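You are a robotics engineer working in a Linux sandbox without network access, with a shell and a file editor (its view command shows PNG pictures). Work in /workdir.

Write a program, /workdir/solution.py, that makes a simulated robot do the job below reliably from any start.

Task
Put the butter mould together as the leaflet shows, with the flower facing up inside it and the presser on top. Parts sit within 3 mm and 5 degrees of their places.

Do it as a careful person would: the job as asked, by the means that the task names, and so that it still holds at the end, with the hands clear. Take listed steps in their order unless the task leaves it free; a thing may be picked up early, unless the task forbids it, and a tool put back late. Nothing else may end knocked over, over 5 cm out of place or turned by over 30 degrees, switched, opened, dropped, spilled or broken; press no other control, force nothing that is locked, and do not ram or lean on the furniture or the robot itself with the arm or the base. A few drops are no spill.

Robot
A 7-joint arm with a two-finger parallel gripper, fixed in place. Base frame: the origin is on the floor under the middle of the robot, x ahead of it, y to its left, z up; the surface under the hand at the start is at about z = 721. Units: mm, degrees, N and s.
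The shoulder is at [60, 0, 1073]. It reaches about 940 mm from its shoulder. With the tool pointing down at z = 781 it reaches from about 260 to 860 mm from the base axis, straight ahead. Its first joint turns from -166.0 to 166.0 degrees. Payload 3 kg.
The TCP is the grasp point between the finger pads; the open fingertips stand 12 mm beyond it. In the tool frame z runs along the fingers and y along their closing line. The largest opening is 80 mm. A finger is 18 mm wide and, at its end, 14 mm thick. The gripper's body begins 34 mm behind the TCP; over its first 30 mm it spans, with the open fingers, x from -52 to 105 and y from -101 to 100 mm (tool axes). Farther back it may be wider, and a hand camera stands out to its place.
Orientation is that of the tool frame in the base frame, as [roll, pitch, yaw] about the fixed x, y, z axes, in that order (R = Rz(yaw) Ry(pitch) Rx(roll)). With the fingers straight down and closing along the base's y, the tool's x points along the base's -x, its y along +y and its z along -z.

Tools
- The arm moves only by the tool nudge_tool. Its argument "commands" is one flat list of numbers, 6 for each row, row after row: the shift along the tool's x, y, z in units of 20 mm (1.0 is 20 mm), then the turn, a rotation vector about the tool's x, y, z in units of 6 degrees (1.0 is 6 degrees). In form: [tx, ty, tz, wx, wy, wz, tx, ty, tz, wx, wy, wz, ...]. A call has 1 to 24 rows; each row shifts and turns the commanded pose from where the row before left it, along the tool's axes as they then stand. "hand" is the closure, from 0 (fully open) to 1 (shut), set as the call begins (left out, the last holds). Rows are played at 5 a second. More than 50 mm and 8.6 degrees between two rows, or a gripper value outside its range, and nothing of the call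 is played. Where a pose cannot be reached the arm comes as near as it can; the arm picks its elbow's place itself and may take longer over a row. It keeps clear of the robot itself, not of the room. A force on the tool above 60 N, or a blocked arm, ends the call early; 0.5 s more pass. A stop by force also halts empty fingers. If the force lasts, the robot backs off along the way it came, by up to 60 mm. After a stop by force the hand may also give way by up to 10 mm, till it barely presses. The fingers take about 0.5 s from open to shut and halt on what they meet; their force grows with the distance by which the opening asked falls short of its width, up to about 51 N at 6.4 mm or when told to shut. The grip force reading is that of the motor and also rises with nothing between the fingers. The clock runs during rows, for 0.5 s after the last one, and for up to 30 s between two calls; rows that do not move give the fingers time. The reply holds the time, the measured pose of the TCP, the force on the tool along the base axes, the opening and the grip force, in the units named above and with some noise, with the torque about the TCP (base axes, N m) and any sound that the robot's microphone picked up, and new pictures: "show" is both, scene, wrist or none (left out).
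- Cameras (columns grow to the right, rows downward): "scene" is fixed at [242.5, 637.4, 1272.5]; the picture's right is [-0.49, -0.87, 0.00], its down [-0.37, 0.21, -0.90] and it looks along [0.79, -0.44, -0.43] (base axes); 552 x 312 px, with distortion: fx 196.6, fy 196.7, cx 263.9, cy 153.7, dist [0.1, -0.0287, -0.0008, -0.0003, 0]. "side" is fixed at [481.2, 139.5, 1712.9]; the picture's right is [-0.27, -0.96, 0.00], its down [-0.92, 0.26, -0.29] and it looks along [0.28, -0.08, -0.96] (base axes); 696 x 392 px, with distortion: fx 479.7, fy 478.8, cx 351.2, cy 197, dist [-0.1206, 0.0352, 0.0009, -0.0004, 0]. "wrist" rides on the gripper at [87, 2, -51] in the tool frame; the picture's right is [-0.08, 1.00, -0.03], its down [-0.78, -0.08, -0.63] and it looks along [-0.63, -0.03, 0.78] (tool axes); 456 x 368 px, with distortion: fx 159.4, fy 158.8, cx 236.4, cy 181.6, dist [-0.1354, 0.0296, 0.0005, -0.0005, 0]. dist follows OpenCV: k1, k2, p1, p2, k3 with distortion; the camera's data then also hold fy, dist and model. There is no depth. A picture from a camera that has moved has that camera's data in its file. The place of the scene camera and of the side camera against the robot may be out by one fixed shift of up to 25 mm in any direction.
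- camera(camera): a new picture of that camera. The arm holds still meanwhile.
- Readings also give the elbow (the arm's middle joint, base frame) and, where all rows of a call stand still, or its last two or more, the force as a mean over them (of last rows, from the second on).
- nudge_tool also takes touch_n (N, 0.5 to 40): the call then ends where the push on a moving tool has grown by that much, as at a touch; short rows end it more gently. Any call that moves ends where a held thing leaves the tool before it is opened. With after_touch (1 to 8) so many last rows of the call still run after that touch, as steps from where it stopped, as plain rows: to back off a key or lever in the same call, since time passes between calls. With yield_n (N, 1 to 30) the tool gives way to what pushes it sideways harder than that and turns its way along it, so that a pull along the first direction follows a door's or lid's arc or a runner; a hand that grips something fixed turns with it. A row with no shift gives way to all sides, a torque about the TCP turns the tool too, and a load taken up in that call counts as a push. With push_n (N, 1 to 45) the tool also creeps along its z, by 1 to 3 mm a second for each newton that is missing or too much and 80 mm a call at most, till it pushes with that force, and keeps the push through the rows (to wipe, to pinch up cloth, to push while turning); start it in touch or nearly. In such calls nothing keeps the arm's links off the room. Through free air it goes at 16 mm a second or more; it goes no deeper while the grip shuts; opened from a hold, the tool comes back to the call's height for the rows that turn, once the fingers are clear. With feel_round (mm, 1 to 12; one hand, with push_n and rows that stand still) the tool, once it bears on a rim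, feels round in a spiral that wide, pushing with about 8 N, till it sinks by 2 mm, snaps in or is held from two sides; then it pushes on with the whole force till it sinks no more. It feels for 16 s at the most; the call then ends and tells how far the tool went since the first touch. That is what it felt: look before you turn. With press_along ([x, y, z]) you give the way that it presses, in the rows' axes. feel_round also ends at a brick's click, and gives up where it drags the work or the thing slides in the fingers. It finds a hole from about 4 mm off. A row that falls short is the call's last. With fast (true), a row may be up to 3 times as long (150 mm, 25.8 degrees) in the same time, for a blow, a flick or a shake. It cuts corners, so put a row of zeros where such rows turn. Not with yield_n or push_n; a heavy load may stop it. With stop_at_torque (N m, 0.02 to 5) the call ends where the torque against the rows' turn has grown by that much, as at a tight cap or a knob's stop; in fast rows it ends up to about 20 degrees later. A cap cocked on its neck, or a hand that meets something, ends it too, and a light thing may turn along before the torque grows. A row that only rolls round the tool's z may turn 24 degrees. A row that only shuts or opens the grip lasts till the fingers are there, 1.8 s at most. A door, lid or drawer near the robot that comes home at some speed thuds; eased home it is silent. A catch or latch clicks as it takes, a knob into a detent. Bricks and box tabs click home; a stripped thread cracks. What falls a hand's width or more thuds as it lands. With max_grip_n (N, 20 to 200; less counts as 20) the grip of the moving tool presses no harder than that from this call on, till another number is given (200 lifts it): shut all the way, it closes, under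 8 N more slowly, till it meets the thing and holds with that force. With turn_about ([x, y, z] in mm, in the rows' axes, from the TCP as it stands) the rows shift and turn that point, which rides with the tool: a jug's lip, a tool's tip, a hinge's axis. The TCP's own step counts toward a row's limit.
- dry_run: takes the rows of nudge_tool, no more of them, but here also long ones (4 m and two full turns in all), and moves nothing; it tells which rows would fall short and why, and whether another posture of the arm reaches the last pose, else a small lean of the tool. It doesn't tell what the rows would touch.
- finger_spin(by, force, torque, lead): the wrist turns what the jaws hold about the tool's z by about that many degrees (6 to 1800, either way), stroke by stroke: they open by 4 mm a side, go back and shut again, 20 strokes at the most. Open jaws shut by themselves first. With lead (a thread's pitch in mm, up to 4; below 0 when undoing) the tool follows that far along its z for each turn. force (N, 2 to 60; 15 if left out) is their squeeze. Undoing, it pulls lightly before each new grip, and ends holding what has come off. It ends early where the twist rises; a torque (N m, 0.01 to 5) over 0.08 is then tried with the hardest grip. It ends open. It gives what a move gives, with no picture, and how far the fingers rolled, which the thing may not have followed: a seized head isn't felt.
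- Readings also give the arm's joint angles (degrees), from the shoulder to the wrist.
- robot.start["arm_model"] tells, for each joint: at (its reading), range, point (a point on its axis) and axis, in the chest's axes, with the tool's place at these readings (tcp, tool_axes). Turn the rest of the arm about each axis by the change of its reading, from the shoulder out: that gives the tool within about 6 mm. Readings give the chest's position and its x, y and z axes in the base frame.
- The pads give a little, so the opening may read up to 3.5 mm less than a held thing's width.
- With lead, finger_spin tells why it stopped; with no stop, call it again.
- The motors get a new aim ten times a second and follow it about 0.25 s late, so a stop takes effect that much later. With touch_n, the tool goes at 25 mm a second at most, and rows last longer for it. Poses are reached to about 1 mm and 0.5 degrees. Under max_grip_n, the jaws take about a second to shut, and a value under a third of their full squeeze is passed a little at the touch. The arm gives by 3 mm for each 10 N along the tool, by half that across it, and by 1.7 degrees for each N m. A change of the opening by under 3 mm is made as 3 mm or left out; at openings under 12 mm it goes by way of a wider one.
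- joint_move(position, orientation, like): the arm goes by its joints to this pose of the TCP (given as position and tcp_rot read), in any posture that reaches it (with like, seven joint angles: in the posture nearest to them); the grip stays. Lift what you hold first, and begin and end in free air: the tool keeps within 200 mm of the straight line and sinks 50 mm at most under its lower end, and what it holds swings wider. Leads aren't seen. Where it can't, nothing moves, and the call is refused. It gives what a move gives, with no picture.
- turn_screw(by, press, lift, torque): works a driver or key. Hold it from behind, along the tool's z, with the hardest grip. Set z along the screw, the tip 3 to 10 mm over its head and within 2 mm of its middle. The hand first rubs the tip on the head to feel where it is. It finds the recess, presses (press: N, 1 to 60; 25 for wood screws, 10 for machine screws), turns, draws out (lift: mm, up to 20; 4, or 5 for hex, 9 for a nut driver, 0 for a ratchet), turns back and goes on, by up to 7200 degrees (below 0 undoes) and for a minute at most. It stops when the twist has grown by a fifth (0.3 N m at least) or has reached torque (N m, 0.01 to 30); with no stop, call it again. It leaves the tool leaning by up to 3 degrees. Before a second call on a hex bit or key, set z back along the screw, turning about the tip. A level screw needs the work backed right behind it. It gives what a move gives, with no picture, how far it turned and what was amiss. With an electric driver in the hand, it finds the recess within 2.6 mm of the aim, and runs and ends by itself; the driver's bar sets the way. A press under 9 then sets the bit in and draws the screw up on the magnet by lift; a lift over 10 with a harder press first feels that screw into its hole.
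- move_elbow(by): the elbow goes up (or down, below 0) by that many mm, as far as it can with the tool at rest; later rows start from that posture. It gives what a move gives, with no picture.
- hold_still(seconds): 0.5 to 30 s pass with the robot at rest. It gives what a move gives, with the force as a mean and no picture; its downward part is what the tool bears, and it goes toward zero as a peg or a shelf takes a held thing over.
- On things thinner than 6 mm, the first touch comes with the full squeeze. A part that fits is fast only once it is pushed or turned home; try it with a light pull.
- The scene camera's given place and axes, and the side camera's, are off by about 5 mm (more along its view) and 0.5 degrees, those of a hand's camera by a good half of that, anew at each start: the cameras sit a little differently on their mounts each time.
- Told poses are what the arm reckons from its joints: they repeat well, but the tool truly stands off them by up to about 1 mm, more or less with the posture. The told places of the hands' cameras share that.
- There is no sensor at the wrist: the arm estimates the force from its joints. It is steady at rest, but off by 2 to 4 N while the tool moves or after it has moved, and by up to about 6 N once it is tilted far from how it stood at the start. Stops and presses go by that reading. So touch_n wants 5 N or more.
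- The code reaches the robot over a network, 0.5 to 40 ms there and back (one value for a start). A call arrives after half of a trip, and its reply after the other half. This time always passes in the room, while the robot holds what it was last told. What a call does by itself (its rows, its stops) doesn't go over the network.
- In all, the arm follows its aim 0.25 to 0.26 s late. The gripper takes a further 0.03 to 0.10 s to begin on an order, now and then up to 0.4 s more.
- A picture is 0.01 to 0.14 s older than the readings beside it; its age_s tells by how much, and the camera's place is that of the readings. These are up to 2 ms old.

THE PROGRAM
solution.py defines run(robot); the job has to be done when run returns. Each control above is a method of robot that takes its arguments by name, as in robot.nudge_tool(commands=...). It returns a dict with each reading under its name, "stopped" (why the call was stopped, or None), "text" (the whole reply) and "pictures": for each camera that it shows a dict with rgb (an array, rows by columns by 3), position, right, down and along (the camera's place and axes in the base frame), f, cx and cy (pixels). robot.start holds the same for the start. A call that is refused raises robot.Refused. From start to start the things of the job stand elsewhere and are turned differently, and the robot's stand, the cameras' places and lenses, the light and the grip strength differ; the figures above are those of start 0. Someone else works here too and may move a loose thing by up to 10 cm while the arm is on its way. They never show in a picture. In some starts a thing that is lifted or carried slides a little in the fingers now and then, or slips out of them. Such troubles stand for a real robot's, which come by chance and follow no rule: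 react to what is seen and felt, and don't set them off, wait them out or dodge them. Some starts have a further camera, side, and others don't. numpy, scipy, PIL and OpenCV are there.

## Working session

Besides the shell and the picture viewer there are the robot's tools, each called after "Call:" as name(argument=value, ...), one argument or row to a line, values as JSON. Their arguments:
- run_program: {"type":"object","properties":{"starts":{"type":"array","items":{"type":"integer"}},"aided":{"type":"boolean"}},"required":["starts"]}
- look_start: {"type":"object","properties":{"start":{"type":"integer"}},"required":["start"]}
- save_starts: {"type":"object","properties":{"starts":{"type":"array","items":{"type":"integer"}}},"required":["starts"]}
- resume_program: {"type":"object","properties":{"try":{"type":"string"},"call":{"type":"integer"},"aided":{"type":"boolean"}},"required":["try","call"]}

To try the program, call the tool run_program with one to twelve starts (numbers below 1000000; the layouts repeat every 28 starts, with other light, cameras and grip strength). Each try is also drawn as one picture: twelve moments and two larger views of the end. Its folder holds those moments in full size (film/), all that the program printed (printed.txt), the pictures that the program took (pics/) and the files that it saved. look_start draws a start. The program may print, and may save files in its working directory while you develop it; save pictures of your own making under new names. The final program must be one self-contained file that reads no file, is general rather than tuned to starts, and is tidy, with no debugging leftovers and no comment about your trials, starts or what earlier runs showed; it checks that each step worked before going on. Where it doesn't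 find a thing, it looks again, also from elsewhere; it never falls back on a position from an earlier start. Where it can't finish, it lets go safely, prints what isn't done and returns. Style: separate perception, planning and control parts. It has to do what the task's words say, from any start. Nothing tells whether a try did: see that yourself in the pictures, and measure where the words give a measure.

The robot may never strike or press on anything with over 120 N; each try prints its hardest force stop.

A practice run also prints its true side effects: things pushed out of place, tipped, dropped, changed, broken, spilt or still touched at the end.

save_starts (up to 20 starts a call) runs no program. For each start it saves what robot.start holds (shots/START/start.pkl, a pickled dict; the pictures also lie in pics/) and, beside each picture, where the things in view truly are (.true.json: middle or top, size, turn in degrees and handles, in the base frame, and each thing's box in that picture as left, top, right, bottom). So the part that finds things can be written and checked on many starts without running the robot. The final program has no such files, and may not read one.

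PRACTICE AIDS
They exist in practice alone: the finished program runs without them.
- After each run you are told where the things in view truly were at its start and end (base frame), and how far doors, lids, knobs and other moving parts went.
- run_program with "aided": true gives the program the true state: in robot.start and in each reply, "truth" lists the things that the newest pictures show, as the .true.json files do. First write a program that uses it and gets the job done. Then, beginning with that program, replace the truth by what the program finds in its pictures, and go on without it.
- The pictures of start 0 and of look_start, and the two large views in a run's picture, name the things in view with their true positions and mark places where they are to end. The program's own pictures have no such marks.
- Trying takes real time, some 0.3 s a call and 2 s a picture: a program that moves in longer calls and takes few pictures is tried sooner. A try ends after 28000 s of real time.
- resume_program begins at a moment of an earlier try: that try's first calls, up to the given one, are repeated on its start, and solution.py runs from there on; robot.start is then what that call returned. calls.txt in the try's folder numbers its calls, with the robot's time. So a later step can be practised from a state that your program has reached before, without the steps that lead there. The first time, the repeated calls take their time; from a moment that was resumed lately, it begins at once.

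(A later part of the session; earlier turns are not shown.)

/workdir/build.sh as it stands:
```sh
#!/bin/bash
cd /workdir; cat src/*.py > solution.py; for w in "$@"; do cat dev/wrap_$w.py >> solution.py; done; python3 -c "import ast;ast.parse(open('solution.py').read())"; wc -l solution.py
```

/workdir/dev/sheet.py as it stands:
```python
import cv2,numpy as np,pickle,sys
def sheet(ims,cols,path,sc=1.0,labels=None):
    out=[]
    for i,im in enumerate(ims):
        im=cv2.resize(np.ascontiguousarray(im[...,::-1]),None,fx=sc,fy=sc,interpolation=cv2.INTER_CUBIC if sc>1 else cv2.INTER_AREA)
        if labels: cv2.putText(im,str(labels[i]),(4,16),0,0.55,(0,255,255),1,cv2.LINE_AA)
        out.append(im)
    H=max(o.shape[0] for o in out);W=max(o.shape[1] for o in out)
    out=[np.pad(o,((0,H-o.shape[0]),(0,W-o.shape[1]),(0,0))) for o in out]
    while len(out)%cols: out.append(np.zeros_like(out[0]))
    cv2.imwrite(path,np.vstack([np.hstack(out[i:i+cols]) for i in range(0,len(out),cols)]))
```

View /workdir/runs/031_start216/film.png

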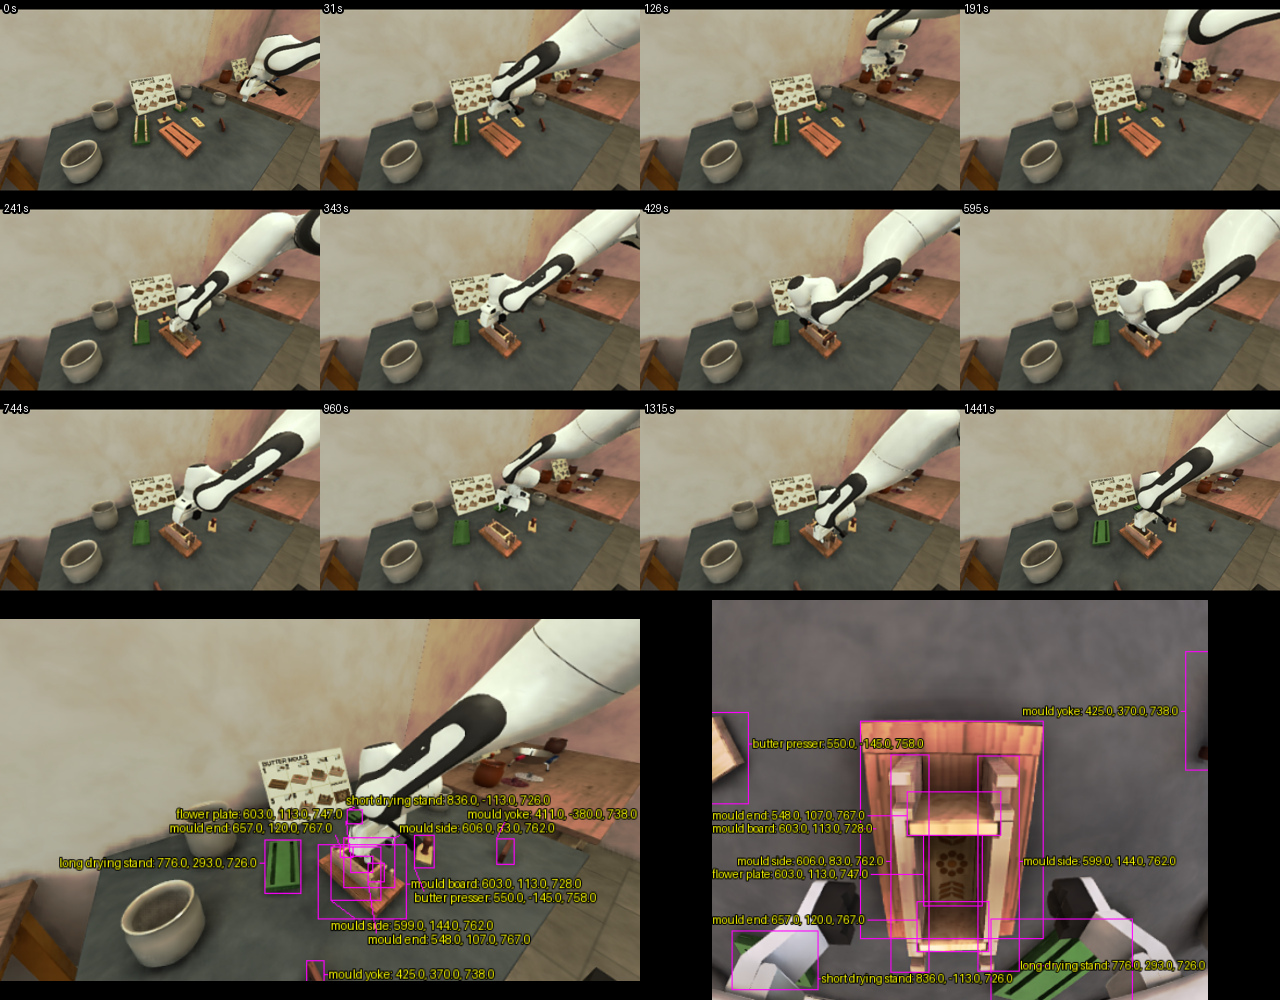

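```bash
cd /workdir; cut -c1-110 runs/031_start216/calls.txt | sed -n '1,12p'; cat dev/raw.py; cat dev/tools.py; cat dev/f209.py; ls runs/031_start216/pics | head -8; ls runs/031_start216/pics | tail -3
```

```text
1 0.9 s nudge_tool
2 3.4 s nudge_tool
3 6.2 s nudge_tool
4 9.0 s nudge_tool
5 15.2 s nudge_tool
6 17.6 s nudge_tool
7 20.0 s nudge_tool
8 22.6 s nudge_tool
9 26.4 s nudge_tool
10 30.6 s nudge_tool
11 34.0 s nudge_tool
12 63.4 s nudge_tool
from tools import *
n=sys.argv[1];a,b,st=map(int,sys.argv[2:5]);w=int(sys.argv[5]) if len(sys.argv)>5 else 250
F=[f for f in sorted(glob.glob(folder(n)+'/pics/*_wrist.png')) if a<=int(f.split('/')[-1][:3])<=b][::st];ims=[]
for f in F:
    im=cv2.imread(f);im=cv2.resize(im,(w,int(w*im.shape[0]/im.shape[1])),interpolation=cv2.INTER_AREA);cv2.putText(im,f.split('/')[-1][:3],(3,15),0,0.5,(0,255,255),1);ims.append(im)
c=2000//w
while len(ims)%c: ims.append(ims[0]*0)
cv2.imwrite('/workdir/v/a.png',np.vstack([np.hstack(ims[i:i+c]) for i in range(0,len(ims),c)]))
import os
for _k in ('OMP_NUM_THREADS','OPENBLAS_NUM_THREADS'): os.environ[_k]='1'
import sys,glob,pickle,types,os,json
import numpy as np,cv2
sys.path.insert(0,'/workdir/dev');sys.path.insert(0,'/workdir')
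from sheet import sheet
np.set_printoptions(precision=2,suppress=True,linewidth=200)
def source(): return ''.join(open(f).read() for f in sorted(glob.glob('/workdir/src/*.py')))
open('/workdir/dev/S.py.%d'%os.getpid(),'w').write(source());os.replace('/workdir/dev/S.py.%d'%os.getpid(),'/workdir/dev/S.py')
sys.dont_write_bytecode=True
import S
from S import *
def agreement(*a):
    s,d=edges_seen(*a);return s/(d+2)
NAMES={'mould board':('board',0),'mould side':('side',0),'mould end':('end',90),'mould yoke':('yoke',90),'flower plate':('plate',0),'butter presser':('presser',0),'long drying stand':('long stand',0),'short drying stand':('short stand',90)}
def from_truth(tr):
    b=[t for t in tr if t['name']=='mould board'][0];s=b['size'][0]/230;z=b['foot_top_z'][0]
    out=[]
    for t in tr:
        if t['name'] in NAMES and 'stand' not in t['name']:
            k,a=NAMES[t['name']]
            out.append(Body(k,shift(*t['centre'][:2],z+SHAPES[k].high[2]*s+(6*s if k in('side','end') else 0))@turn((t['yaw']+a)*Z),s))
    for k,n in(('side','long stand'),('end','short stand')):
        p=[o for o in out if o.kind==k]
        if len(p)==2:
            T=p[0].pose.copy();T[:3,3]=(p[0].middle+p[1].middle)/2;T[2,3]=z+9*s;out.append(Body(n,T,s))
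    return out
def folder(n):
    n=str(n);a,_,b=n.partition('.');return sorted(glob.glob(f'/workdir/runs/{int(a):03d}_start{b or "*"}'))[0]
def runs(*ns): return [f'{int(n)}.{f.split("start")[1]}' for n in ns for f in sorted(glob.glob(f'/workdir/runs/{int(n):03d}_start*'),key=lambda f:int(f.split("start")[1]))]
def expand(a): return [x for n in a for x in ([n] if '.' in str(n) else runs(n))]
def load(n):
    A=pickle.load(open(folder(n)+'/log.pkl','rb'))
    for r in A:
        for p in (r.get('pictures') or {}).values():
            if 'png' in p: p['rgb']=cv2.imdecode(p['png'],-1)
    return A
def overlay(v,bodies,k=2,show=None,found=False):
    im=cv2.resize(np.clip(v.rgb,0,255).astype(np.uint8),None,fx=k,fy=k,interpolation=cv2.INTER_CUBIC)
    for b in (show or bodies):
        o=Outline(v,b,bodies)
        if not len(o.points): continue
        o.measure(2);ok=(np.abs(o.misses())<1.2)&(o.contrast>0.045)
        for p,g in zip(o.pixels(),ok):
            cv2.circle(im,tuple(int(round(x*16)) for x in (p+.5)*k-.5),12,(0,255,255) if g else (255,0,255),-1,cv2.LINE_AA,4)
    return im
def events(n): return pickle.load(open(folder(n)+'/ev.pkl','rb'))
def unsnap(sn):
    out=[]
    for k,p,s,h in sn:
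        b=Body(k,p.copy(),s);b.held=h;out.append(b)
    return out
def restore(A,e,which='post'):
    lens=Lens(A[1]);lens.error=e['error'];lens.grey=e['grey']
    return [View(A[i],lens) for i in e['views']],unsnap(e[which])

def true_things(A,upto=None):
    out=[]
    for r in A[:upto][::-1]:
        for t in r.get('truth',[]):
            k='leaflet' if t['name']=='butter mould leaflet' else NAMES.get(t['name'],[0])[0]
            if k and not any(o[0]==k and np.linalg.norm(o[1]-t['centre'])<20 for o in out) and sum(o[0]==k for o in out)<max(1,ORDER.count(k)): out.append((k,np.array(t['centre'],float),t))
    return out

def scene_of(A,e,which='state'):
    lens=Lens(A[1]);lens.error=e['error'];lens.grey=e['grey'];st=e[which];sc=Scene(lens)
    sc.bodies=unsnap(st['bodies']);sc.seated=[sc.bodies[i] for i in st['seated']];sc.lost=unsnap(st['lost']);sc.table.height=st['height']
    sh=sc.table.top.shape;sc.table.top=np.unpackbits(st['top']).reshape(sh);sc.table.clutter=np.unpackbits(st['clutter']).reshape(sh)
    return sc,[View(A[i],lens) for i in e['views']]
def six(T): return np.r_[T[:3,3],turn_of(T)]

def from_pic(n,i,lens,gap=80.):
    f=folder(n)+'/pics/%03d_wrist'%i;p=json.load(open(f+'.json'));p['rgb']=cv2.imread(f+'.png')[...,::-1]
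    T=camera_pose(p)@inverse(lens.told)
    return View(dict(pictures={'wrist':p},position=T[:3,3],tcp_rot=Rotation.from_matrix(T[:3,:3]).as_euler('xyz',degrees=True),finger_gap=gap),lens)
from tools import *
A=load('25.209');E=events('25.209')
e=[x for x in E if x['what']=='plan'][3];sc,_=scene_of(A,e);lens=sc.lens
V={i:from_pic('24.209',i,lens,g) for i,g in ((65,30),(68,30),(69,9.6),(71,9.6),(73,9.6),(76,9.6),(80,9.6),(89,9.6),(90,9.6))}
p=sc.bodies[e['part']];ims=[]
print(p.kind,six(p.pose))
for i in (65,68):
    a=p.pose;q=sc.track([V[i]],p);print(i,q,six(inverse(a)@p.pose),six(inverse(p.pose)@V[i].tool),lean_of(V[i].tool));ims.append(overlay(V[i],sc.bodies))
p.pose=inverse(V[69].tool)@p.pose;p.pose=shift(y=-p.pose[1,3])@p.pose;p.held=True;g=p.pose
ims.append(overlay(V[69],sc.bodies))
for i in (71,73,76,80,90):
    p.pose=held_pose(V[69],g,V[i],p,sc.bodies);s=p.pose@inverse(g)
    b=sc.board;a=b.pose;q=sc.track([V[i]],b)
    w=p.at(V[i].tool@p.pose)
    print(i,'slide',six(s),'board',q,six(inverse(a)@b.pose),'off',six(inverse(sc.nearest_seat(w))@w.pose));ims.append(overlay(V[i],sc.bodies))
ims=[im[170:700,220:720,::-1] for im in ims]
cv2.imwrite('/workdir/v/a.png',np.vstack([np.hstack(ims[:4]),np.hstack(ims[4:8])]))
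000_scene.json
000_scene.png
000_side.json
000_side.png
000_wrist.json
000_wrist.png
001_wrist.json
001_wrist.png
451_wrist.png
452_wrist.json
452_wrist.png
```

```bash
cd /workdir/dev; python3 raw.py 31.216 95 215 2 200; ls ../runs/031_start216/pics/*_wrist.png | wc -l
```

```text
256
```

View /workdir/v/a.png

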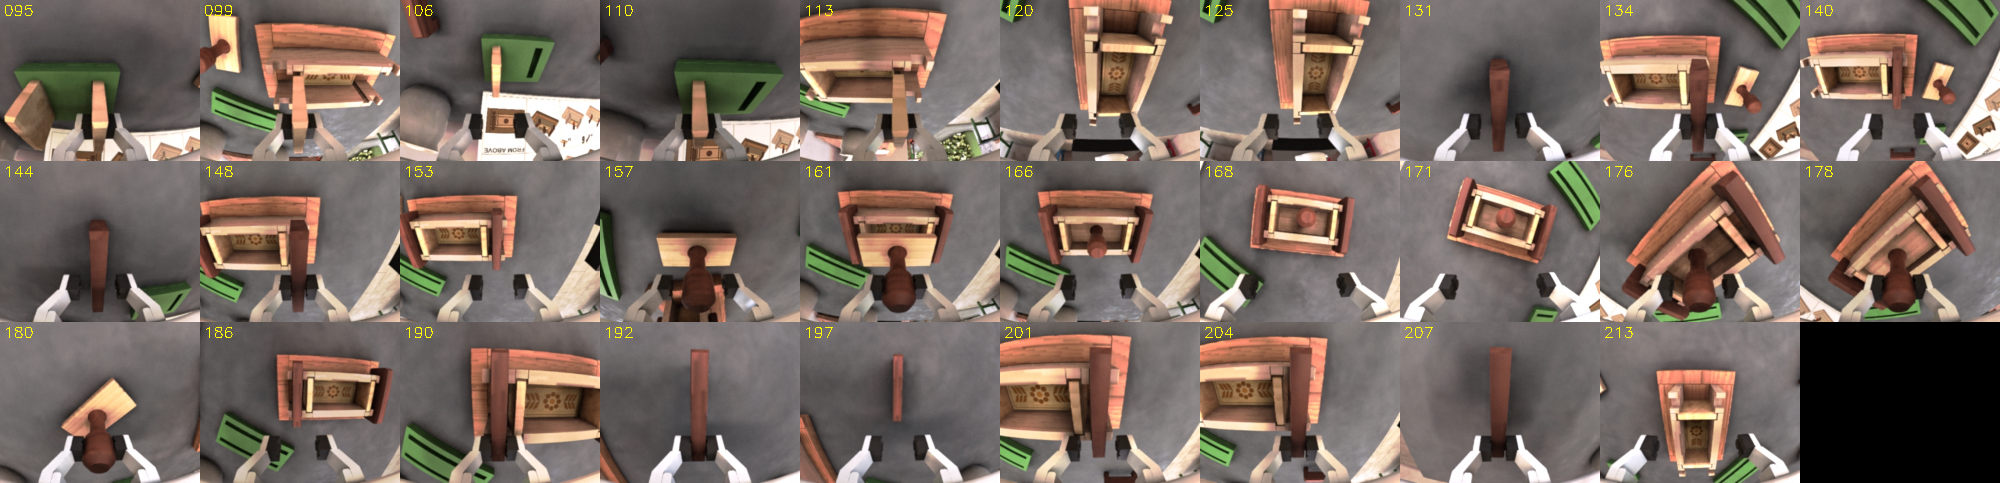

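```bash
cd /workdir/dev; python3 raw.py 31.216 210 290 1 200; ls ../runs/031_start216/pics/*_wrist.png | sed 's/.*\///' | cut -c1-3 | tr '\n' ' ' | cut -c1-700
```

```text
000 001 002 003 005 006 008 009 010 012 013 015 016 018 019 021 022 024 025 026 028 029 031 033 034 035 037 038 039 041 042 044 045 049 051 053 055 056 060 063 065 067 069 070 075 077 079 081 084 085 090 092 094 095 097 099 104 106 109 110 112 113 119 120 122 125 129 131 132 134 136 140 142 144 145 148 149 153 155 157 159 161 162 166 167 168 170 171 173 176 177 178 179 180 184 186 189 190 191 192 193 197 199 201 203 204 206 207 211 213 215 217 220 221 222 223 227 229 230 233 234 235 237 240 242 243 246 248 249 250 251 252 253 254 255 257 258 259 260 261 263 265 267 270 271 272 273 277 279 280 283 284 285 286 290 292 293 296 297 298 299 303 305 306 309 310 311 312 315 316 317 319 320 321 322 
```

View /workdir/v/a.png

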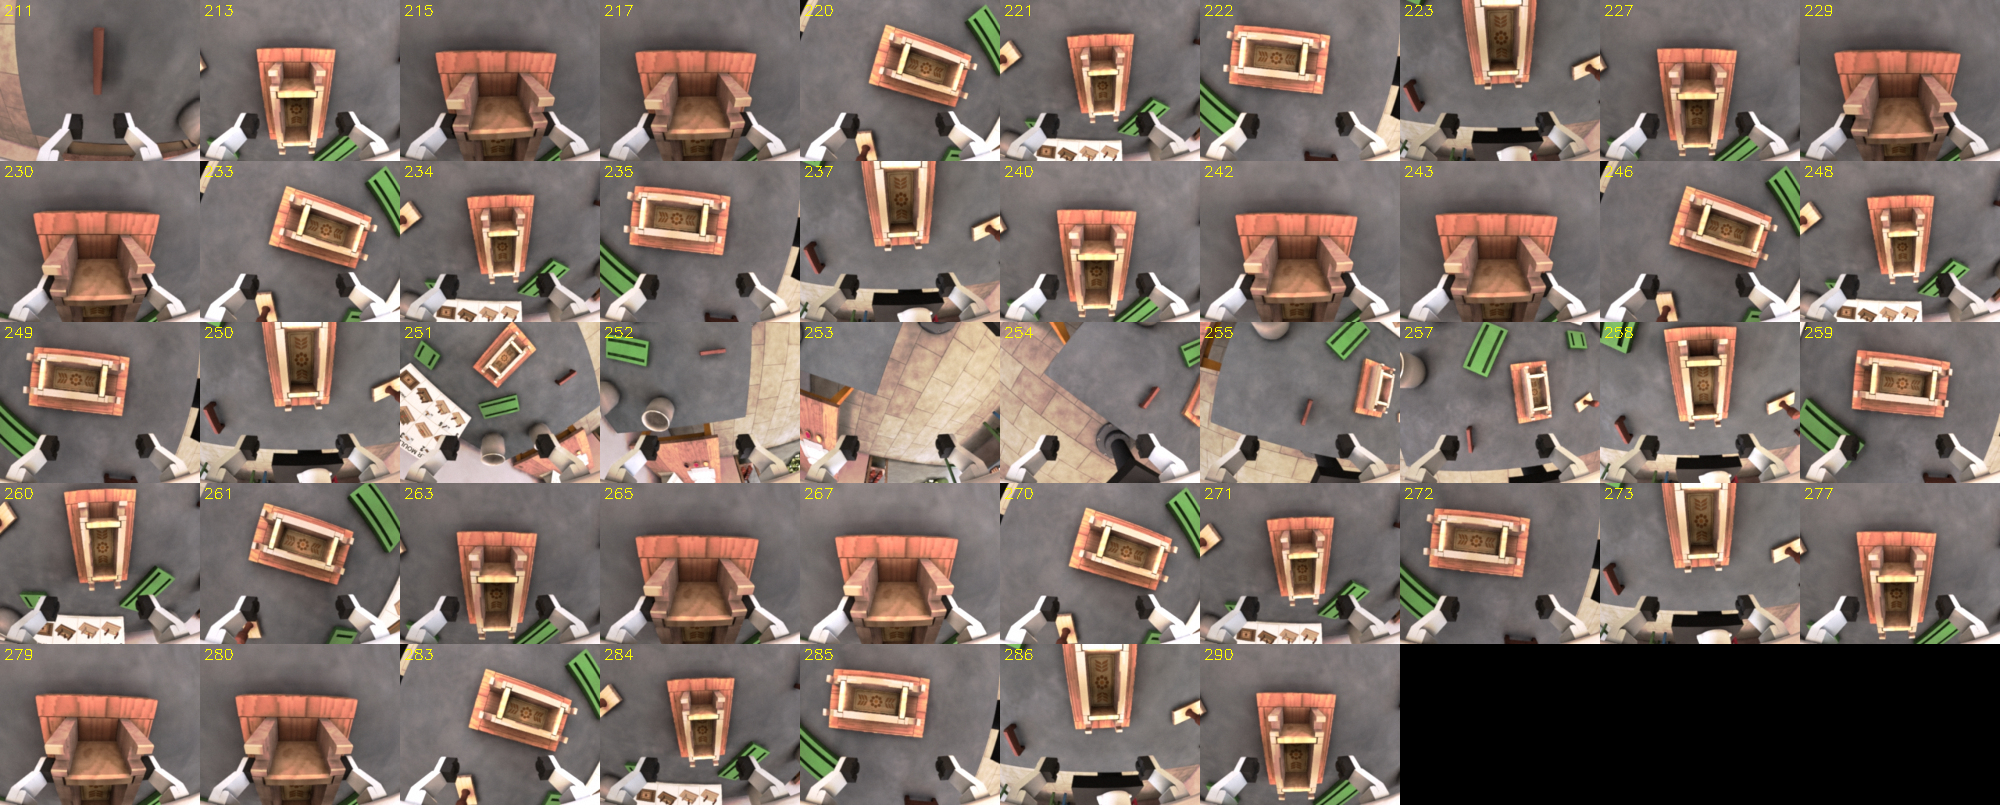

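```bash
cd /workdir; cat src/30_find.py; cat dev/wrap_log.py
```

```text
class Relief:
    """How high things stand at each place, in cells of a millimetre."""

    CORNER, CELLS = np.array([0, -900]), np.array([1300, 2000])

    def __init__(self, table, bodies):
        heights = table.heights()
        self.widened = {0: heights}
        for body in bodies:
            eye = body.middle + 1e6 * Z
            for solid in body.shape.solids:
                corners = self.cells(apply(body.pose, solid.corners * body.size))
                cells = grid(*[np.arange(c.min(), c.max() + 1) for c in corners]).astype(int)
                floor = np.column_stack([cells + self.CORNER + 0.5, np.full(len(cells), table.height)])
                local = apply(inverse(body.pose), np.vstack([eye, floor])) / body.size
                tops = eye[2] + solid.entry(local[0], local[1:]) * (table.height - eye[2])
                heights[tuple(cells.T)] = np.maximum(heights[tuple(cells.T)], tops)

    def cells(self, points):
        return tuple(np.clip((points[..., i] - self.CORNER[i]).astype(int), 0, self.CELLS[i] - 1) for i in (0, 1))

    def height(self, points, margin=0):
        """The highest thing within the margin of each point."""
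        if margin not in self.widened:
            self.widened[margin] = cv2.dilate(self.widened[0], np.ones((2 * margin + 1,) * 2))
        return self.widened[margin][self.cells(points)]

    def clearance(self, poses, cloud, margin=0):
        """For each pose, how far the cloud could sink."""
        def least(some):
            points = apply(some, cloud)
            return (points[..., 2] - self.height(points, margin)).min(1)
        return in_batches(least, poses)


class Table:
    """The table's height, how far it extends, and where things that are not of the kit stand on it."""

    STEP, CLUTTER_HEIGHT = 5, 175.0

    def __init__(self, height):
        self.height = height
        self.top = self.bare = self.clutter = np.zeros(Relief.CELLS // self.STEP, np.uint8)

    def points(self):
        return grid(*[c + np.arange(0, n, self.STEP) for c, n in zip(Relief.CORNER, Relief.CELLS)], [self.height])

    def spots(self, border=0):
        """Points all over the top, this far from its edge at least."""
        return self.points()[cv2.erode(self.top, self.disc(border)).ravel() > 0]

    def covered(self):
        return self.points()[(self.top > self.bare).ravel()]

    def heights(self):
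        clutter = cv2.resize(self.clutter, None, None, self.STEP, self.STEP, cv2.INTER_NEAREST)
        return clutter * np.float32(self.CLUTTER_HEIGHT) + np.float32(self.height)

    def disc(self, radius):
        return cv2.getStructuringElement(cv2.MORPH_ELLIPSE, (2 * radius // self.STEP + 1,) * 2)

    def grey(self, views):
        """The table's colour, which is the coolest in front of the robot."""
        points = self.points()[::11]
        points = points[np.abs(np.linalg.norm(points[:, :2], axis=1) - 600) < 200]
        colours = np.vstack([sample(view.rgb, view.project(points[view.shows(points, [])])[0]) for view in views])
        warmth = (colours[:, 0] + 6) / (colours[:, 2] + 6)
        return np.median(colours[warmth <= np.quantile(warmth, 0.6)], axis=0)

    def chart(self, views, bodies, with_clutter=False):
        """Finds the top by its colour. Clutter is whatever covers it, other than the bodies."""
        points = self.points()
        warmth = np.full(len(points), np.inf)
        for view in views:
            shown = view.shows(points, bodies)
            light, red, yellow = cv2.split(cv2.GaussianBlur(view.tones, (0, 0), 1.5))
            picture = red + yellow + np.maximum(light - 0.4, 0) + np.maximum(-0.9 - light, 0)
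            warmth[shown] = np.minimum(warmth[shown], sample(picture, view.project(points[shown])[0]))
        bare = np.abs(warmth) < 0.1
        warmth = (warmth - points @ np.linalg.lstsq(points[bare], warmth[bare], rcond=None)[0]).reshape(self.top.shape)
        self.bare, taken = (cv2.morphologyEx(mask.astype(np.uint8), cv2.MORPH_OPEN, self.disc(20))
                            for mask in (warmth < 0.07, np.isfinite(warmth) & (warmth > 0.08)))
        _, patches, measures, _ = cv2.connectedComponentsWithStats(self.bare)
        areas = np.r_[0, measures[1:, cv2.CC_STAT_AREA]]
        large = (areas >= areas.max() / 4)[patches].astype(np.uint8)
        self.top = cv2.fillPoly(np.zeros_like(taken), [cv2.convexHull(cv2.findNonZero(large))], 1)
        self.clutter = cv2.dilate(cv2.morphologyEx(taken * self.top * with_clutter, cv2.MORPH_OPEN, self.disc(20)), self.disc(20))


class Finder:
    """Makes, rates and improves guesses of a body's pose, by the colours in it and on both sides of its rim."""

    def __init__(self, views, body, bodies, least_rim=4):
        self.views, self.body, self.least_rim = views, body, least_rim
        self.others = [other for other in bodies if other is not body]
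        self.depths = [view.depth(self.others) for view in views]
        self.random = np.random.default_rng(0)
        self.probes = thinned(np.arange(len(body.shape.points)), 150)
        self.radius = np.linalg.norm(body.half)
        self.blur = np.clip(self.radius / 12, 4, 14)

    def tinge(self, points, colours):
        """How much the points have their colours, in the views where nothing known hides them.

        Green counts for more, as the stands are largely hidden by the parts in them.
        """
        total = count = 0.0
        for view, depth in zip(self.views, self.depths):
            pixels, shown = view.project(points)
            at = tuple((pixels * shown[:, None] + 0.5).astype(int).T[::-1])
            shown &= depth[at] > np.linalg.norm(points - view.eye, axis=1)
            total, count = total + shown * view.colours[(colours, *at)], count + shown
        return np.minimum(np.where(colours == GREEN, 2.5, 1) * total / (count + 0.2), 1)

    def scatter(self, relief, spots, ups, count):
        """The likelier of many random poses: at the spots, with one of these directions up, let down onto what is there."""
        shape, size = self.body.shape, self.body.size
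        spots = self.random.choice(spots, count) + self.random.uniform(-0.5, 0.5, (count, 3)) * Table.STEP
        poses = turn(np.outer(self.random.uniform(0, 360, count), Z)) @ self.random.choice(turn(swing(np.array(ups), Z)), count)
        poses[:, :3, 3] = spots
        poses[:, 2, 3] -= relief.clearance(poses, np.vstack([thinned(shape.corners, 24), thinned(shape.points, 70)]) * size)
        index = self.random.choice(len(shape.skin), 14)
        probes = np.vstack([shape.skin[index] * size + depth * shape.skin_normals[index] for depth in (-4, 2 * self.blur)])

        def standing_out(some):
            tinges = self.tinge(apply(some, probes).reshape(-1, 3), np.tile(shape.skin_colours[index], 2 * len(some)))
            return tinges.reshape(len(some), 2, -1).mean(2) @ (1, -0.7)
        return poses[np.argsort(-in_batches(standing_out, poses))[:500 + count // 30]]

    def rate(self, poses, blur=0.0):
        """For each pose, the share of the rim that the views bear out to within blur."""
        def share(some):
            borne, due = sum(self._rim(view, depth, some, blur) for view, depth in zip(self.views, self.depths))
            return borne / (due + self.least_rim)
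        return in_batches(share, poses)

    def _rim(self, view, depth, poses, blur):
        shape, lens = self.body.shape, view.lens
        points, a, b = shape.points[self.probes] * self.body.size, shape.normals_a[self.probes], shape.normals_b[self.probes]
        poses = inverse(view.camera) @ poses
        eyes = -np.einsum("nji,nj->ni", poses[:, :3, :3], poses[:, :3, 3])
        n, k = np.nonzero((eyes @ a.T - dot(points, a)) * (eyes @ b.T - dot(points, b)) < 0)
        rays = points[k] - eyes[n]
        far = np.sqrt(dot(rays, rays))
        out = np.cross(shape.tangents[self.probes][k], rays)
        length = np.sqrt(dot(out, out)) + 1e-9
        out *= (np.sign(dot(out, (a + b)[k])) * np.maximum(blur, 1.5 * far / lens.focal[0]) / length)[:, None]
        rays, out = (np.einsum("nij,nj->ni", poses[n, :3, :3], v) for v in (rays, out))
        (inner, inner_shown), (outer, outer_shown) = lens.project(rays - out), lens.project(rays + out)
        shown = inner_shown & outer_shown
        inner, outer = (tuple((pixels[shown] + 0.5).astype(int).T[::-1]) for pixels in (inner, outer))
        colour = shape.colours[self.probes][k[shown]]
        step = (view.tones[inner] - view.tones[outer]) * (1, 2, 2)
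        evidence = view.colours[(colour, *inner)] * ramp(np.sqrt(dot(step, step)), 0.08, 0.45)
        evidence *= 1 - 0.35 * view.colours[(colour, *outer)] * (depth[outer] == FAR)
        weight = (length / far)[shown] * (depth[inner] > far[shown] - 4)
        return np.array([np.bincount(n[shown], w, len(poses)) for w in (weight * evidence, weight)])

    def peaks(self, poses, count):
        """The best of the poses, no two of them alike."""
        poses = poses[np.argsort(-self.rate(poses, self.blur))[:2000]]
        marks = np.hstack([poses[:, :3, 3], np.abs(poses[:, :3, :3]) @ self.body.half])
        left = np.ones(len(poses), bool)
        for _ in range(count):
            if left.any():
                best = left.argmax()
                left &= np.linalg.norm(marks - marks[best], axis=1) > 2.5 * self.blur
                yield poses[best]

    def improve(self, pose, spread, blurs, count=150):
        """The best pose that is found from this one by random steps, which shrink with the blur."""
        poses, pivot = pose[None], levelling(pose)
        for blur in blurs:
            best = poses[np.argsort(-self.rate(poses, blur))[:count // 25]]
            leaps = twist(self.random.normal(size=(count, 6)) * spread * blur / blurs[0])
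            poses = np.vstack([best, np.resize(best, leaps.shape) @ pivot @ leaps @ inverse(pivot)])
        return poses[self.rate(poses, blurs[-1]).argmax()]

    def best(self, poses, freedom, count):
        """The two best poses that can be reached from so many peaks among these."""
        spread = np.where(np.array(freedom) > 1, np.repeat([self.blur, np.degrees(self.blur / self.radius)], 3), 0)
        blurs = self.blur * np.array([1, 0.8, 0.6, 0.45, 0.3])
        found = np.array([self.improve(pose, spread, blurs) for pose in self.peaks(poses, count)]).reshape(-1, 4, 4)
        return found[np.argsort(-self.rate(found, blurs[-1]))[:2]]

    def quality(self, pose):
        """How well the views bear out the body in this pose, by its colours and its edges."""
        seen, due = edges_seen(self.views, self.body.at(pose), self.others)
        return (self.rate(pose[None], 1.2)[0] + seen / (due + 2)) / 2


def carry(group, pose):
    """Moves a group of bodies as one, so that the first has this pose."""
    change = pose @ inverse(group[0].pose)
    for body in group:
        body.pose = change @ body.pose


def track(views, group, bodies, freedom):
    """Finds a group of bodies again near where it was. Returns how well the views bear out its first body."""
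    first = group[0]
    finder, results = Finder(views, first, bodies), []
    for guess, bonus in ((first.pose, 0.04), (finder.improve(first.pose, 1.5 * np.array(freedom), (4, 3, 2, 1.2), 300), 0)):
        if not results or max(apart(guess, results[0][2])) > 1.5:
            carry(group, guess)
            fit(views, group, bodies, freedom)
            quality = finder.quality(first.pose)
            results.append((quality + bonus, quality, first.pose))
    _, quality, pose = max(results, key=lambda result: result[0])
    carry(group, pose)
    return quality


def held_pose(before, gripped, after, part, bodies):
    """The pose of a held part that may have slid since the view in which it was gripped, as told by its grain and its edges."""
    lens, depth, finder = before.lens, before.depth([part.at(before.tool @ gripped)]), Finder([after], part, bodies)
    own = depth < before.depth(finder.others)
    inside = np.argwhere(cv2.erode(own.astype(np.uint8), np.ones((5, 5)), borderValue=0))
    outline = Outline(after, part.at(after.tool @ gripped), [])
    if len(inside) < 100 or not len(outline.points):
        return part.pose
    at = tuple(thinned(inside, 2000).T)
    points, grain = apply(inverse(gripped) @ lens.mount, lens.rays[at] * depth[at][:, None]), before.grain[at]
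    telling = outline.worth * (1 - (unit(outline.slopes()[1]) @ after.tool[:3, 1]) ** 2)
    down = across(-before.tool[2, :3] - after.tool[2, :3], Y)
    # An end held by its faces is seen edge on, which shows little but the drop.
    doubt = 10 if part.kind == "end" and abs(gripped[1, 1]) > 0.9 else 1

    def slid(rows):
        """The poses for rows of a drop, a drift and a swing about the pads."""
        return shift(*(rows[:, :2] @ [down, np.cross(Y, down)] + 4 * Z).T) @ turn(rows[:, 2:] * Y) @ shift(z=-4) @ gripped

    def likeness(poses):
        poses = after.tool @ poses
        seen = sample(after.grain, after.project(apply(poses, points))[0])
        match = dot(seen, grain).sum(1) / np.sqrt(dot(seen, seen).sum(1) * dot(grain, grain).sum() + 1e-9)
        pixels, aside = after.project(apply(poses, outline.points * part.size))[0], 1.2 * outline.normals
        step = np.linalg.norm((sample(after.tones, pixels + aside) - sample(after.tones, pixels - aside)) * (1, 2, 2), axis=-1)
        return match + finder.rate(poses) + ramp(step, 0.05, 0.35) @ telling / (telling.sum() + 4)

    best = np.zeros(3)
    for rows in (grid(np.arange(22), [0], steps(30, 1.5)), grid(steps(1.5, 0.5), steps(2, 0.5), steps(2, 0.5))):
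        rows = rows + best
        scores = in_batches(likeness, slid(rows), 100) - np.abs(rows) @ (0.005, 0.02 * doubt, 0.008 * doubt)
        best = rows[scores.argmax()]
    clear = np.abs(best).max() >= 2 and scores.max() > likeness(part.pose[None])[0] + 0.3
    return slid(best[None])[0] if clear else part.pose


def on_face(views, body, others, points, normal):
    """For each view that looks onto a face of a body: which of these points on it are shown, and their tones."""
    points, normal = apply(body.pose, points * body.size), body.pose[:3, :3] @ normal
    for view in views:
        if unit(view.eye - body.middle) @ normal > 0.3:
            yield view.shows(points, others), sample(view.tones, view.project(points)[0])


def flower_sign(views, plate, others):
    """Above 0 if the views show the dark flower on the plate's top, below 0 if they show plain wood there."""
    points = grid(steps(44, 2), steps(20, 2), [8.2])
    inner, outer = (np.abs(points[:, :2]) < (34, 8)).all(1), (np.abs(points[:, :2]) > (41, 17)).any(1)
    return sum((tones[shown & outer].mean(0) - tones[shown & inner].mean(0)) @ (1, -1, -1) - 0.17
               for shown, tones in on_face(views, plate, others, points, Z) if min(shown[inner].mean(), shown[outer].mean()) > 0.4)


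def marking(views, end, others):
    """The pattern of the wood that runs through an end from face to face, as a vector of length 1."""
    ticks = steps(22.5, 1.5)
    points = grid(ticks, [0], ticks)
    x, _, z = points.T
    shading, pattern = np.column_stack([x ** 0, x, z, x * x, x * z, z * z]), np.zeros(len(points))
    for normal in (Y, -Y):
        for shown, tones in on_face(views, end, others, points + 5.2 * normal, normal):
            shown = cv2.erode(shown.reshape(len(ticks), -1).astype(np.uint8), np.ones((7, 7))).ravel() > 0
            if shown.mean() > 0.2:
                tint = tones @ (-0.3, 0.5, 1)
                tint -= shading @ np.linalg.lstsq(shading[shown], tint[shown], rcond=None)[0]
                pattern += shown * np.clip(tint / (tint[shown].std() + 1e-6), -2.5, 2.5)
    return unit(pattern)


# ---- development wrapper
import pickle, time, traceback, copy
np.set_printoptions(precision=2, suppress=True, linewidth=200)
_LOG=[];_EV=[];_TXT=[];_JOB=[]
def say(*a): _TXT.append(f'[{len(_LOG)-1}] '+' '.join(f'{x:.2f}' if isinstance(x,(float,np.floating)) else str(x) for x in a))
_print=print
def print(*a):
    import sys
    if isinstance(sys.exc_info()[1],(ValueError,cv2.error)): a+=(traceback.format_exc()[-600:],)
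    say('PRINT',*a)
    if sum('PRINT' in t for t in _TXT)<7 or 'Looking' not in str(a[0]): _print(f'[{len(_LOG)-1}]',*a)
def six(T): return np.r_[T[:3,3],turn_of(T)]
class _Robot:
    def __init__(s,r): s.r=r;s.start=r.start;s.Refused=r.Refused;_LOG.append(dict(r.start))
    def __getattr__(s,n):
        def f(**k):
            r=getattr(s.r,n)(**k);d=dict(r);d['call']=(n,k);_LOG.append(d)
            if r.get('stopped'): say('  stop',r['stopped'][:60],r['position'],r['ft_force'],r['finger_gap'])
            for q in r:
                if 'short' in q and r[q] or 'out of reach' in q: say('  ',q,str(r[q])[:200])
            return r
        return f
def _snap(bs): return [(b.kind,b.pose.copy(),b.size,b.held) for b in bs]
def _state(sc): return dict(bodies=_snap(sc.bodies),seated=[sc.bodies.index(b) for b in sc.seated],lost=_snap(sc.lost),height=sc.table.height,top=np.packbits(sc.table.top),clutter=np.packbits(sc.table.clutter))
_V=View.__init__
def _vi(s,reply,lens): _V(s,reply,lens);s.no=len(_LOG)-1
View.__init__=_vi
_track=track
def track(views,group,bodies,freedom):
    a=group[0].pose;pre=_snap(bodies);q=_track(views,group,bodies,freedom)
    _EV.append(dict(what='track',views=[v.no for v in views],group=[bodies.index(b) for b in group if b in bodies],pre=pre,post=_snap(bodies),error=views[0].lens.error,grey=views[0].lens.grey,freedom=freedom,q=q))
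    say('  track',group[0].kind,'held' if group[0].held else '',len(views),q,six(inverse(a)@group[0].pose).round(1));return q
def _hook(cls,name,after,before=lambda *a,**k:None):
    f=getattr(cls,name)
    def g(s,*a,**k):
        b=before(s,*a,**k);t=time.process_time();r=f(s,*a,**k);after(s,r,time.process_time()-t,b,*a);return r
    setattr(cls,name,g)
def _off(sc,p): return six(inverse(sc.nearest_seat(p))@p.pose).round(1)
def _ev(what,sc,views,**k): _EV.append(dict(what=what,views=[v.no for v in views],post=_snap(sc.bodies),state=_state(sc),error=sc.lens.error,grey=sc.lens.grey,call=len(_LOG)-1,**k))
def _mv(s,m,t,b,p,*a):
    _ev('plan',s.scene,[],part=s.scene.bodies.index(p),aim=s.arm.aim)
    if not m: return say('NOMOVE',p.kind,p.middle.round(),p.pose[2,:3],'cpu',t)
    T=s.arm.aim if p.held else p.pose@m.grip;G=where(m.place)@m.grip
    say('MOVE',p.kind,p.middle.round(),'up',p.pose[2,:3].round(1),'grip',m.grip[:3,3].round(),m.grip[:3,1],'lean',round(lean_of(T)),round(lean_of(G)),'open',round(m.opening),np.round(posture(T)),np.round(posture(G)),'to',m.place.anchor and m.place.anchor.kind,where(m.place)[2,:3].round(1),'cpu',t)
_hook(Job,'__init__',lambda s,*a:_JOB.append(s))
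_hook(Job,'choose_move',_mv)
_hook(Job,'let_go',lambda s,p,t,b:say('  let go',p.kind,_off(s.scene,p),np.round(s.arm.reply['joint angles'])))
_hook(Job,'pick',lambda s,r,t,b,p,*a:_ev('grip',s.scene,[s.gripped[0]],group=[s.scene.bodies.index(p)]))
_hook(Scene,'note_markings',lambda s,r,t,b,V:(_ev('survey',s,V),say('CAL',six(s.lens.error),s.size,s.table.height,s.lens.focal,s.missing())))
_hook(Scene,'update',lambda s,r,t,b,V:(_ev('update',s,V,before=b),say('UPDATE todo',len(s.to_do()),'missing',s.missing(),'cpu',t)),lambda s,V:_state(s))
_hook(Scene,'search',lambda s,r,t,b,V,k:say('  search',k,r and r[0][1].middle.round(),r and r[0][1].pose[2,:3].round(2),np.array([q for q,_ in r[:4]])))
_hook(Scene,'accept',lambda s,r,t,_,V,b:say('  accept',b.kind,b.middle.round(),b.pose[2,:3].round(2),b in s.seated))
_hook(Job,'straighten',lambda s,r,t,b,p:print('straightened',s.move.grip[:3,3].round(),s.move.opening))
_hook(Job,'pass_plate',lambda s,r,t,b,g,p:say('pass_plate',round(p,1),round(r,1)))
_hook(Scene,'judge',lambda s,r,t,b,V,p:b[0] and p not in s.seated and print('UNSEATED',p.kind,b[1]),lambda s,V,p:(p in s.seated,s.board and _off(s,p)))
_hook(Scene,'lose',lambda s,r,t,b,p:b and print('LOST SEATED',p.kind),lambda s,p:p in s.seated)
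_run=run
def run(robot):
    try: _run(_Robot(robot))
    except SystemError: pass
    except Exception: print(traceback.format_exc()[-900:])
    finally:
        _print('calls',len(_LOG),'cpu',round(time.process_time()))
        for r in _LOG:
            for p in (r.get('pictures') or {}).values():
                if 'rgb' in p: p['png']=cv2.imencode('.png',p.pop('rgb'))[1]
        pickle.dump(_LOG,open('log.pkl','wb'));pickle.dump(_EV,open('ev.pkl','wb'));open('say.txt','w').write('\n'.join(_TXT)+'\n')
```

```bash
cd /workdir; ./build.sh log; cat src/20_view.py | sed -n '95,300p'
```

```text
1997 solution.py
        for solid in self.hand:
            share = np.minimum(share, solid.entry(local[0], local[1:]))
        for body in bodies:
            pose = self.tool @ body.pose if body.held else body.pose
            way = pose[:3, 3] - eye
            near = np.flatnonzero(way @ way - (rays @ way) ** 2 < body.half @ body.half)
            local = apply(inverse(pose), np.vstack([eye, points[near]])) / body.size
            for solid in body.shape.solids if len(near) else ():
                share[near] = np.minimum(share[near], solid.entry(local[0], local[1:]))
        return share

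    def shows(self, points, bodies):
        """Which of the points are in the picture, and behind neither the hand nor the bodies."""
        shown = self.project(points)[1]
        shown[shown] = self.free_way(points[shown], bodies) == 1
        return shown

    def depth(self, bodies):
        """A picture of how far it is to the hand or the nearest body."""
        rays = unit(self.lens.rays[1::3, 1::3]) * FAR
        share = self.free_way(apply(self.camera, rays.reshape(-1, 3)), bodies).reshape(rays.shape[:2])
        return np.kron(share * FAR, np.ones((3, 3))).astype(np.float32)

    @cached_property
    def tones(self):
        """Each pixel's brightness, red over green and green over blue: logarithms, against the table's."""
        red, green, blue = np.moveaxis(np.log((self.rgb + 6) / (self.lens.grey + 6)), -1, 0)
        return np.dstack([(red + green + blue) / 3, red - green, green - blue]).astype(np.float32)

    @cached_property
    def colours(self):
        """How much each pixel looks like WOOD, BROWN, GREEN and PAPER."""
        light, red, yellow = np.moveaxis(self.tones, -1, 0)
        tint, glare = np.abs(red) + np.abs(yellow), np.maximum(light - 0.3, 0)
        return np.array([ramp(red + yellow + glare / 2, 0.21, 0.35) * ramp(red + glare / 2, -0.08, 0),
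                         ramp(red, 0.12, 0.22) * ramp(light, 0.6, 0.3),
                         ramp(red, -0.02, -0.09) * ramp(yellow, 0.12, 0.28),
                         ramp(light, 0.15, 0.35) * ramp(tint, 0.5, 0.35)])

    @cached_property
    def masks(self):
        """A picture of the kit's colours, without grain and shading."""
        return np.dstack(self.colours[[WOOD, GREEN]] * 100 + 50).astype(np.float32)

    @cached_property
    def grain(self):
        """At each pixel, the way in which it gets brighter."""
        slope = np.dstack(np.gradient(cv2.GaussianBlur(np.log(self.rgb.mean(2) + 10), (0, 0), 0.7)))
        return slope / np.sqrt(dot(slope, slope) + 0.02 ** 2)[..., None]


class Outline:
    """The edges of a body that a view should show, and where the view does show them."""

    def __init__(self, view, body, bodies):
        self.view, self.body = view, body
        shape, pose = body.shape, body.pose
        to_eye = unit(apply(inverse(pose), view.eye) - shape.points * body.size)
        a, b = (to_eye * shape.normals_a).sum(1), (to_eye * shape.normals_b).sum(1)
        sharp = (shape.normals_a * shape.normals_b).sum(1) < 0.75
        rim = a * b < 0
        index = np.flatnonzero(rim | (sharp & (a > 0)))
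        proud = apply(pose, shape.points[index] * body.size + 0.1 * (shape.normals_a + shape.normals_b)[index])
        index = index[view.shows(proud, [body] + [o for o in bodies if o is not body])]
        self.points, self.rim = shape.points[index], rim[index]
        pixels = self.pixels()
        along = view.project(apply(pose, (self.points + shape.tangents[index]) * body.size))[0] - pixels
        self.normals = unit(along) @ np.array([[0.0, 1.0], [-1.0, 0.0]])
        self.worth = np.minimum(np.linalg.norm(along, axis=1), 1.5) * np.where(self.rim, 1.0, 0.5)
        self.worth *= self._distinctness(pixels, along)
        self.found, self.contrast = pixels, np.zeros(len(pixels))

    def _distinctness(self, pixels, along):
        """Less than 1 where another edge runs so close beside that the two blur into one."""
        if not len(pixels):
            return 1.0
        way = pixels[None] - pixels[:, None]
        aside = np.abs(np.einsum("ijk,ik->ij", way, self.normals))
        level = np.abs(np.einsum("ijk,ik->ij", way, unit(along))) < 1.3 * np.linalg.norm(along, axis=1)[:, None]
        beside = level & (aside < 2.6) & (np.abs(self.normals @ self.normals.T) > 0.9)
        return 1 / (1 + (np.where(beside, aside, 0).max(1) / np.where(self.rim, 1.0, 0.4)) ** 2)

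    def pixels(self):
        return self.view.project(apply(self.body.pose, self.points * self.body.size))[0]

    def measure(self, reach):
        """Looks across each edge, so many pixels far, for the likeliest step in colour; if far, for the rim alone."""
        pixels, offsets, coarse = self.pixels(), steps(reach + 1.5, 0.5), reach > 4
        line = pixels[:, None] + offsets[:, None] * self.normals[:, None]
        along = self.normals[:, None, ::-1] * (1, -1)
        colours = sum(sample(self.view.masks if coarse else self.view.rgb, line + k * along) for k in (-1, 0, 1)) / 3
        slope = np.linalg.norm(colours[:, 3:] - colours[:, :-3], axis=-1) / 1.5
        offsets = (offsets[3:] + offsets[:-3]) / 2
        contrast = slope / (np.linalg.norm(colours[:, 3:] + colours[:, :-3], axis=-1) / 2 + 40)
        peak = (slope[:, 1:-1] >= slope[:, :-2]) & (slope[:, 1:-1] > slope[:, 2:])
        merit = peak * np.minimum(contrast[:, 1:-1], 0.3) * np.exp(-(offsets[1:-1] / reach) ** 2)
        row, best = np.arange(len(pixels)), merit.argmax(1) + 1
        before, here, after = slope[row, best - 1], slope[row, best], slope[row, best + 1]
        fine = np.clip(0.5 * (after - before) / (2 * here - before - after + 1e-6), -0.5, 0.5)
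        self.found = pixels + (offsets[best] + 0.5 * fine)[:, None] * self.normals
        self.contrast = contrast[row, best] * peak[row, best - 1] * (self.rim if coarse else 1)

    def misses(self):
        return ((self.found - self.pixels()) * self.normals).sum(1)

    def slopes(self):
        """The edge points in the base frame, and by how many pixels each moves across its edge per mm."""
        points = apply(self.body.pose, self.points * self.body.size)
        moved = self.view.project(points[:, None] + 0.01 * np.eye(3))[0] - self.view.project(points)[0][:, None]
        return points, np.einsum("ijk,ik->ij", moved, self.normals) / 0.01


def effect(frame, points, slopes):
    """How the edge points move in the picture with each shift along, and turn about, a frame's axes."""
    slopes = slopes @ frame[:3, :3]
    return np.hstack([slopes, np.radians(np.cross(apply(inverse(frame), points), slopes))])


def trust(outline, misses, reach):
    """The weight of each measured edge point."""
    return outline.worth * np.clip(outline.contrast / 0.12, 0, 1) ** 2 / (1 + (misses / (0.3 * reach)) ** 2) ** 2


def fit(views, group, bodies, freedom, reaches=(4, 3, 2, 1.5, 1.5)):
    """Moves a group of bodies as one until its edges lie on those in the views.

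    freedom says how far the first body may be off: three shifts and three turns.
    """
    total, outlines, stale = np.zeros(6), [], True
    prior, pivot = np.diag(1 / np.square(freedom)), levelling(group[0].pose)
    for reach in reaches:
        if stale:
            outlines, drawn = [Outline(v, b, bodies) for v in views for b in group], total.copy()
            outlines = [o for o in outlines if len(o.points)]
        for outline in outlines:
            outline.measure(reach)
        for _ in range(2):
            normal, pull = prior.copy(), -prior @ total
            for outline in outlines:
                rows, misses = effect(group[0].pose @ pivot, *outline.slopes()), outline.misses()
                weighted = rows.T * trust(outline, misses, reach)
                normal, pull = normal + weighted @ rows, pull + weighted @ misses
            step = np.linalg.solve(normal, pull)
            frame = group[0].pose @ pivot
            for body in group:
                body.pose = frame @ twist(step) @ inverse(frame) @ body.pose
            total += step
        stale = np.abs(total - drawn).max() > 1


def calibrate(views, bodies, reaches):
    """Fits the camera's true mount, the kit's size, the table's height and the upright bodies' places together."""
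    lens, count = views[0].lens, len(bodies)
    freedom = np.r_[[3, 3, 3, 0.4, 0.4, 0.4], 0.05, 20, [20, 20, 10] * count, [0.3, 0.3, 0.3, 0.04, 0.04, 0.04] * len(views)]
    prior, total = np.diag(1 / np.square(freedom)), np.zeros(len(freedom))
    for reach in reaches:
        outlines = [(i, j, Outline(v, b, bodies)) for i, v in enumerate(views) for j, b in enumerate(bodies)]
        outlines = [entry for entry in outlines if len(entry[2].points)]
        for _, _, outline in outlines:
            outline.measure(reach)
        for _ in range(2):
            normal, pull = prior.copy(), -prior @ total
            for i, j, outline in outlines:
                (points, slopes), misses = outline.slopes(), outline.misses()
                growth = ((points - bodies[j].middle + bodies[j].half[2] * Z) * slopes).sum(1)
                rows = np.column_stack([-effect(views[i].camera, points, slopes), growth, slopes[:, 2],
                                        effect(bodies[j].pose, points, slopes)[:, (0, 1, 5)],
                                        -effect(views[i].tool, points, slopes)])
                own = np.r_[0:8, 8 + 3 * j + np.arange(3), 8 + 3 * count + 6 * i + np.arange(6)]
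                weighted = rows.T * trust(outline, misses, reach)
                normal[np.ix_(own, own)] += weighted @ rows
                pull[own] += weighted @ misses
            step = np.linalg.solve(normal, pull)
            total += step
            lens.error = lens.error @ twist(step[:6])
            for body, (x, y, yaw) in zip(bodies, step[8:8 + 3 * count].reshape(-1, 3)):
                body.pose = raised(body.pose @ shift(x, y) @ turn(yaw * Z), step[7] + step[6] * body.half[2])
                body.size *= 1 + step[6]
            for view, six in zip(views, step[8 + 3 * count:].reshape(-1, 6)):
                view.told = view.tool @ twist(six) @ inverse(view.tool) @ view.told


def edges_seen(views, body, bodies):
    """How much of a body's edges the views show where they should be, and how much is due in all."""
    seen = due = 0.0
    for view in views:
        outline = Outline(view, body, bodies)
        if len(outline.points):
            reach = np.clip(1.5 * view.lens.focal[0] / np.linalg.norm(view.eye - body.middle), 2, 4)
            outline.measure(reach)
            worth = outline.worth * np.where(outline.rim, 1.0, 0.5)
            seen += worth @ ((np.abs(outline.misses()) < 0.6 * reach) & (outline.contrast > 0.045))
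            due += worth.sum()
    return seen, due


def support(views, body, bodies):
    """By how much the edges that the views bear out outweigh those that they don't."""
    seen, due = edges_seen(views, body, bodies)
    return 2 * seen - due


def in_sight(views, body, bodies, share=0.12):
    """Whether this share of a body's surface should show in at least two of the views."""
    points = apply(body.pose, (body.shape.skin + 0.2 * body.shape.skin_normals) * body.size)
    return sum(view.shows(thinned(points, 300), bodies).mean() > share for view in views) >= min(2, len(views))
```

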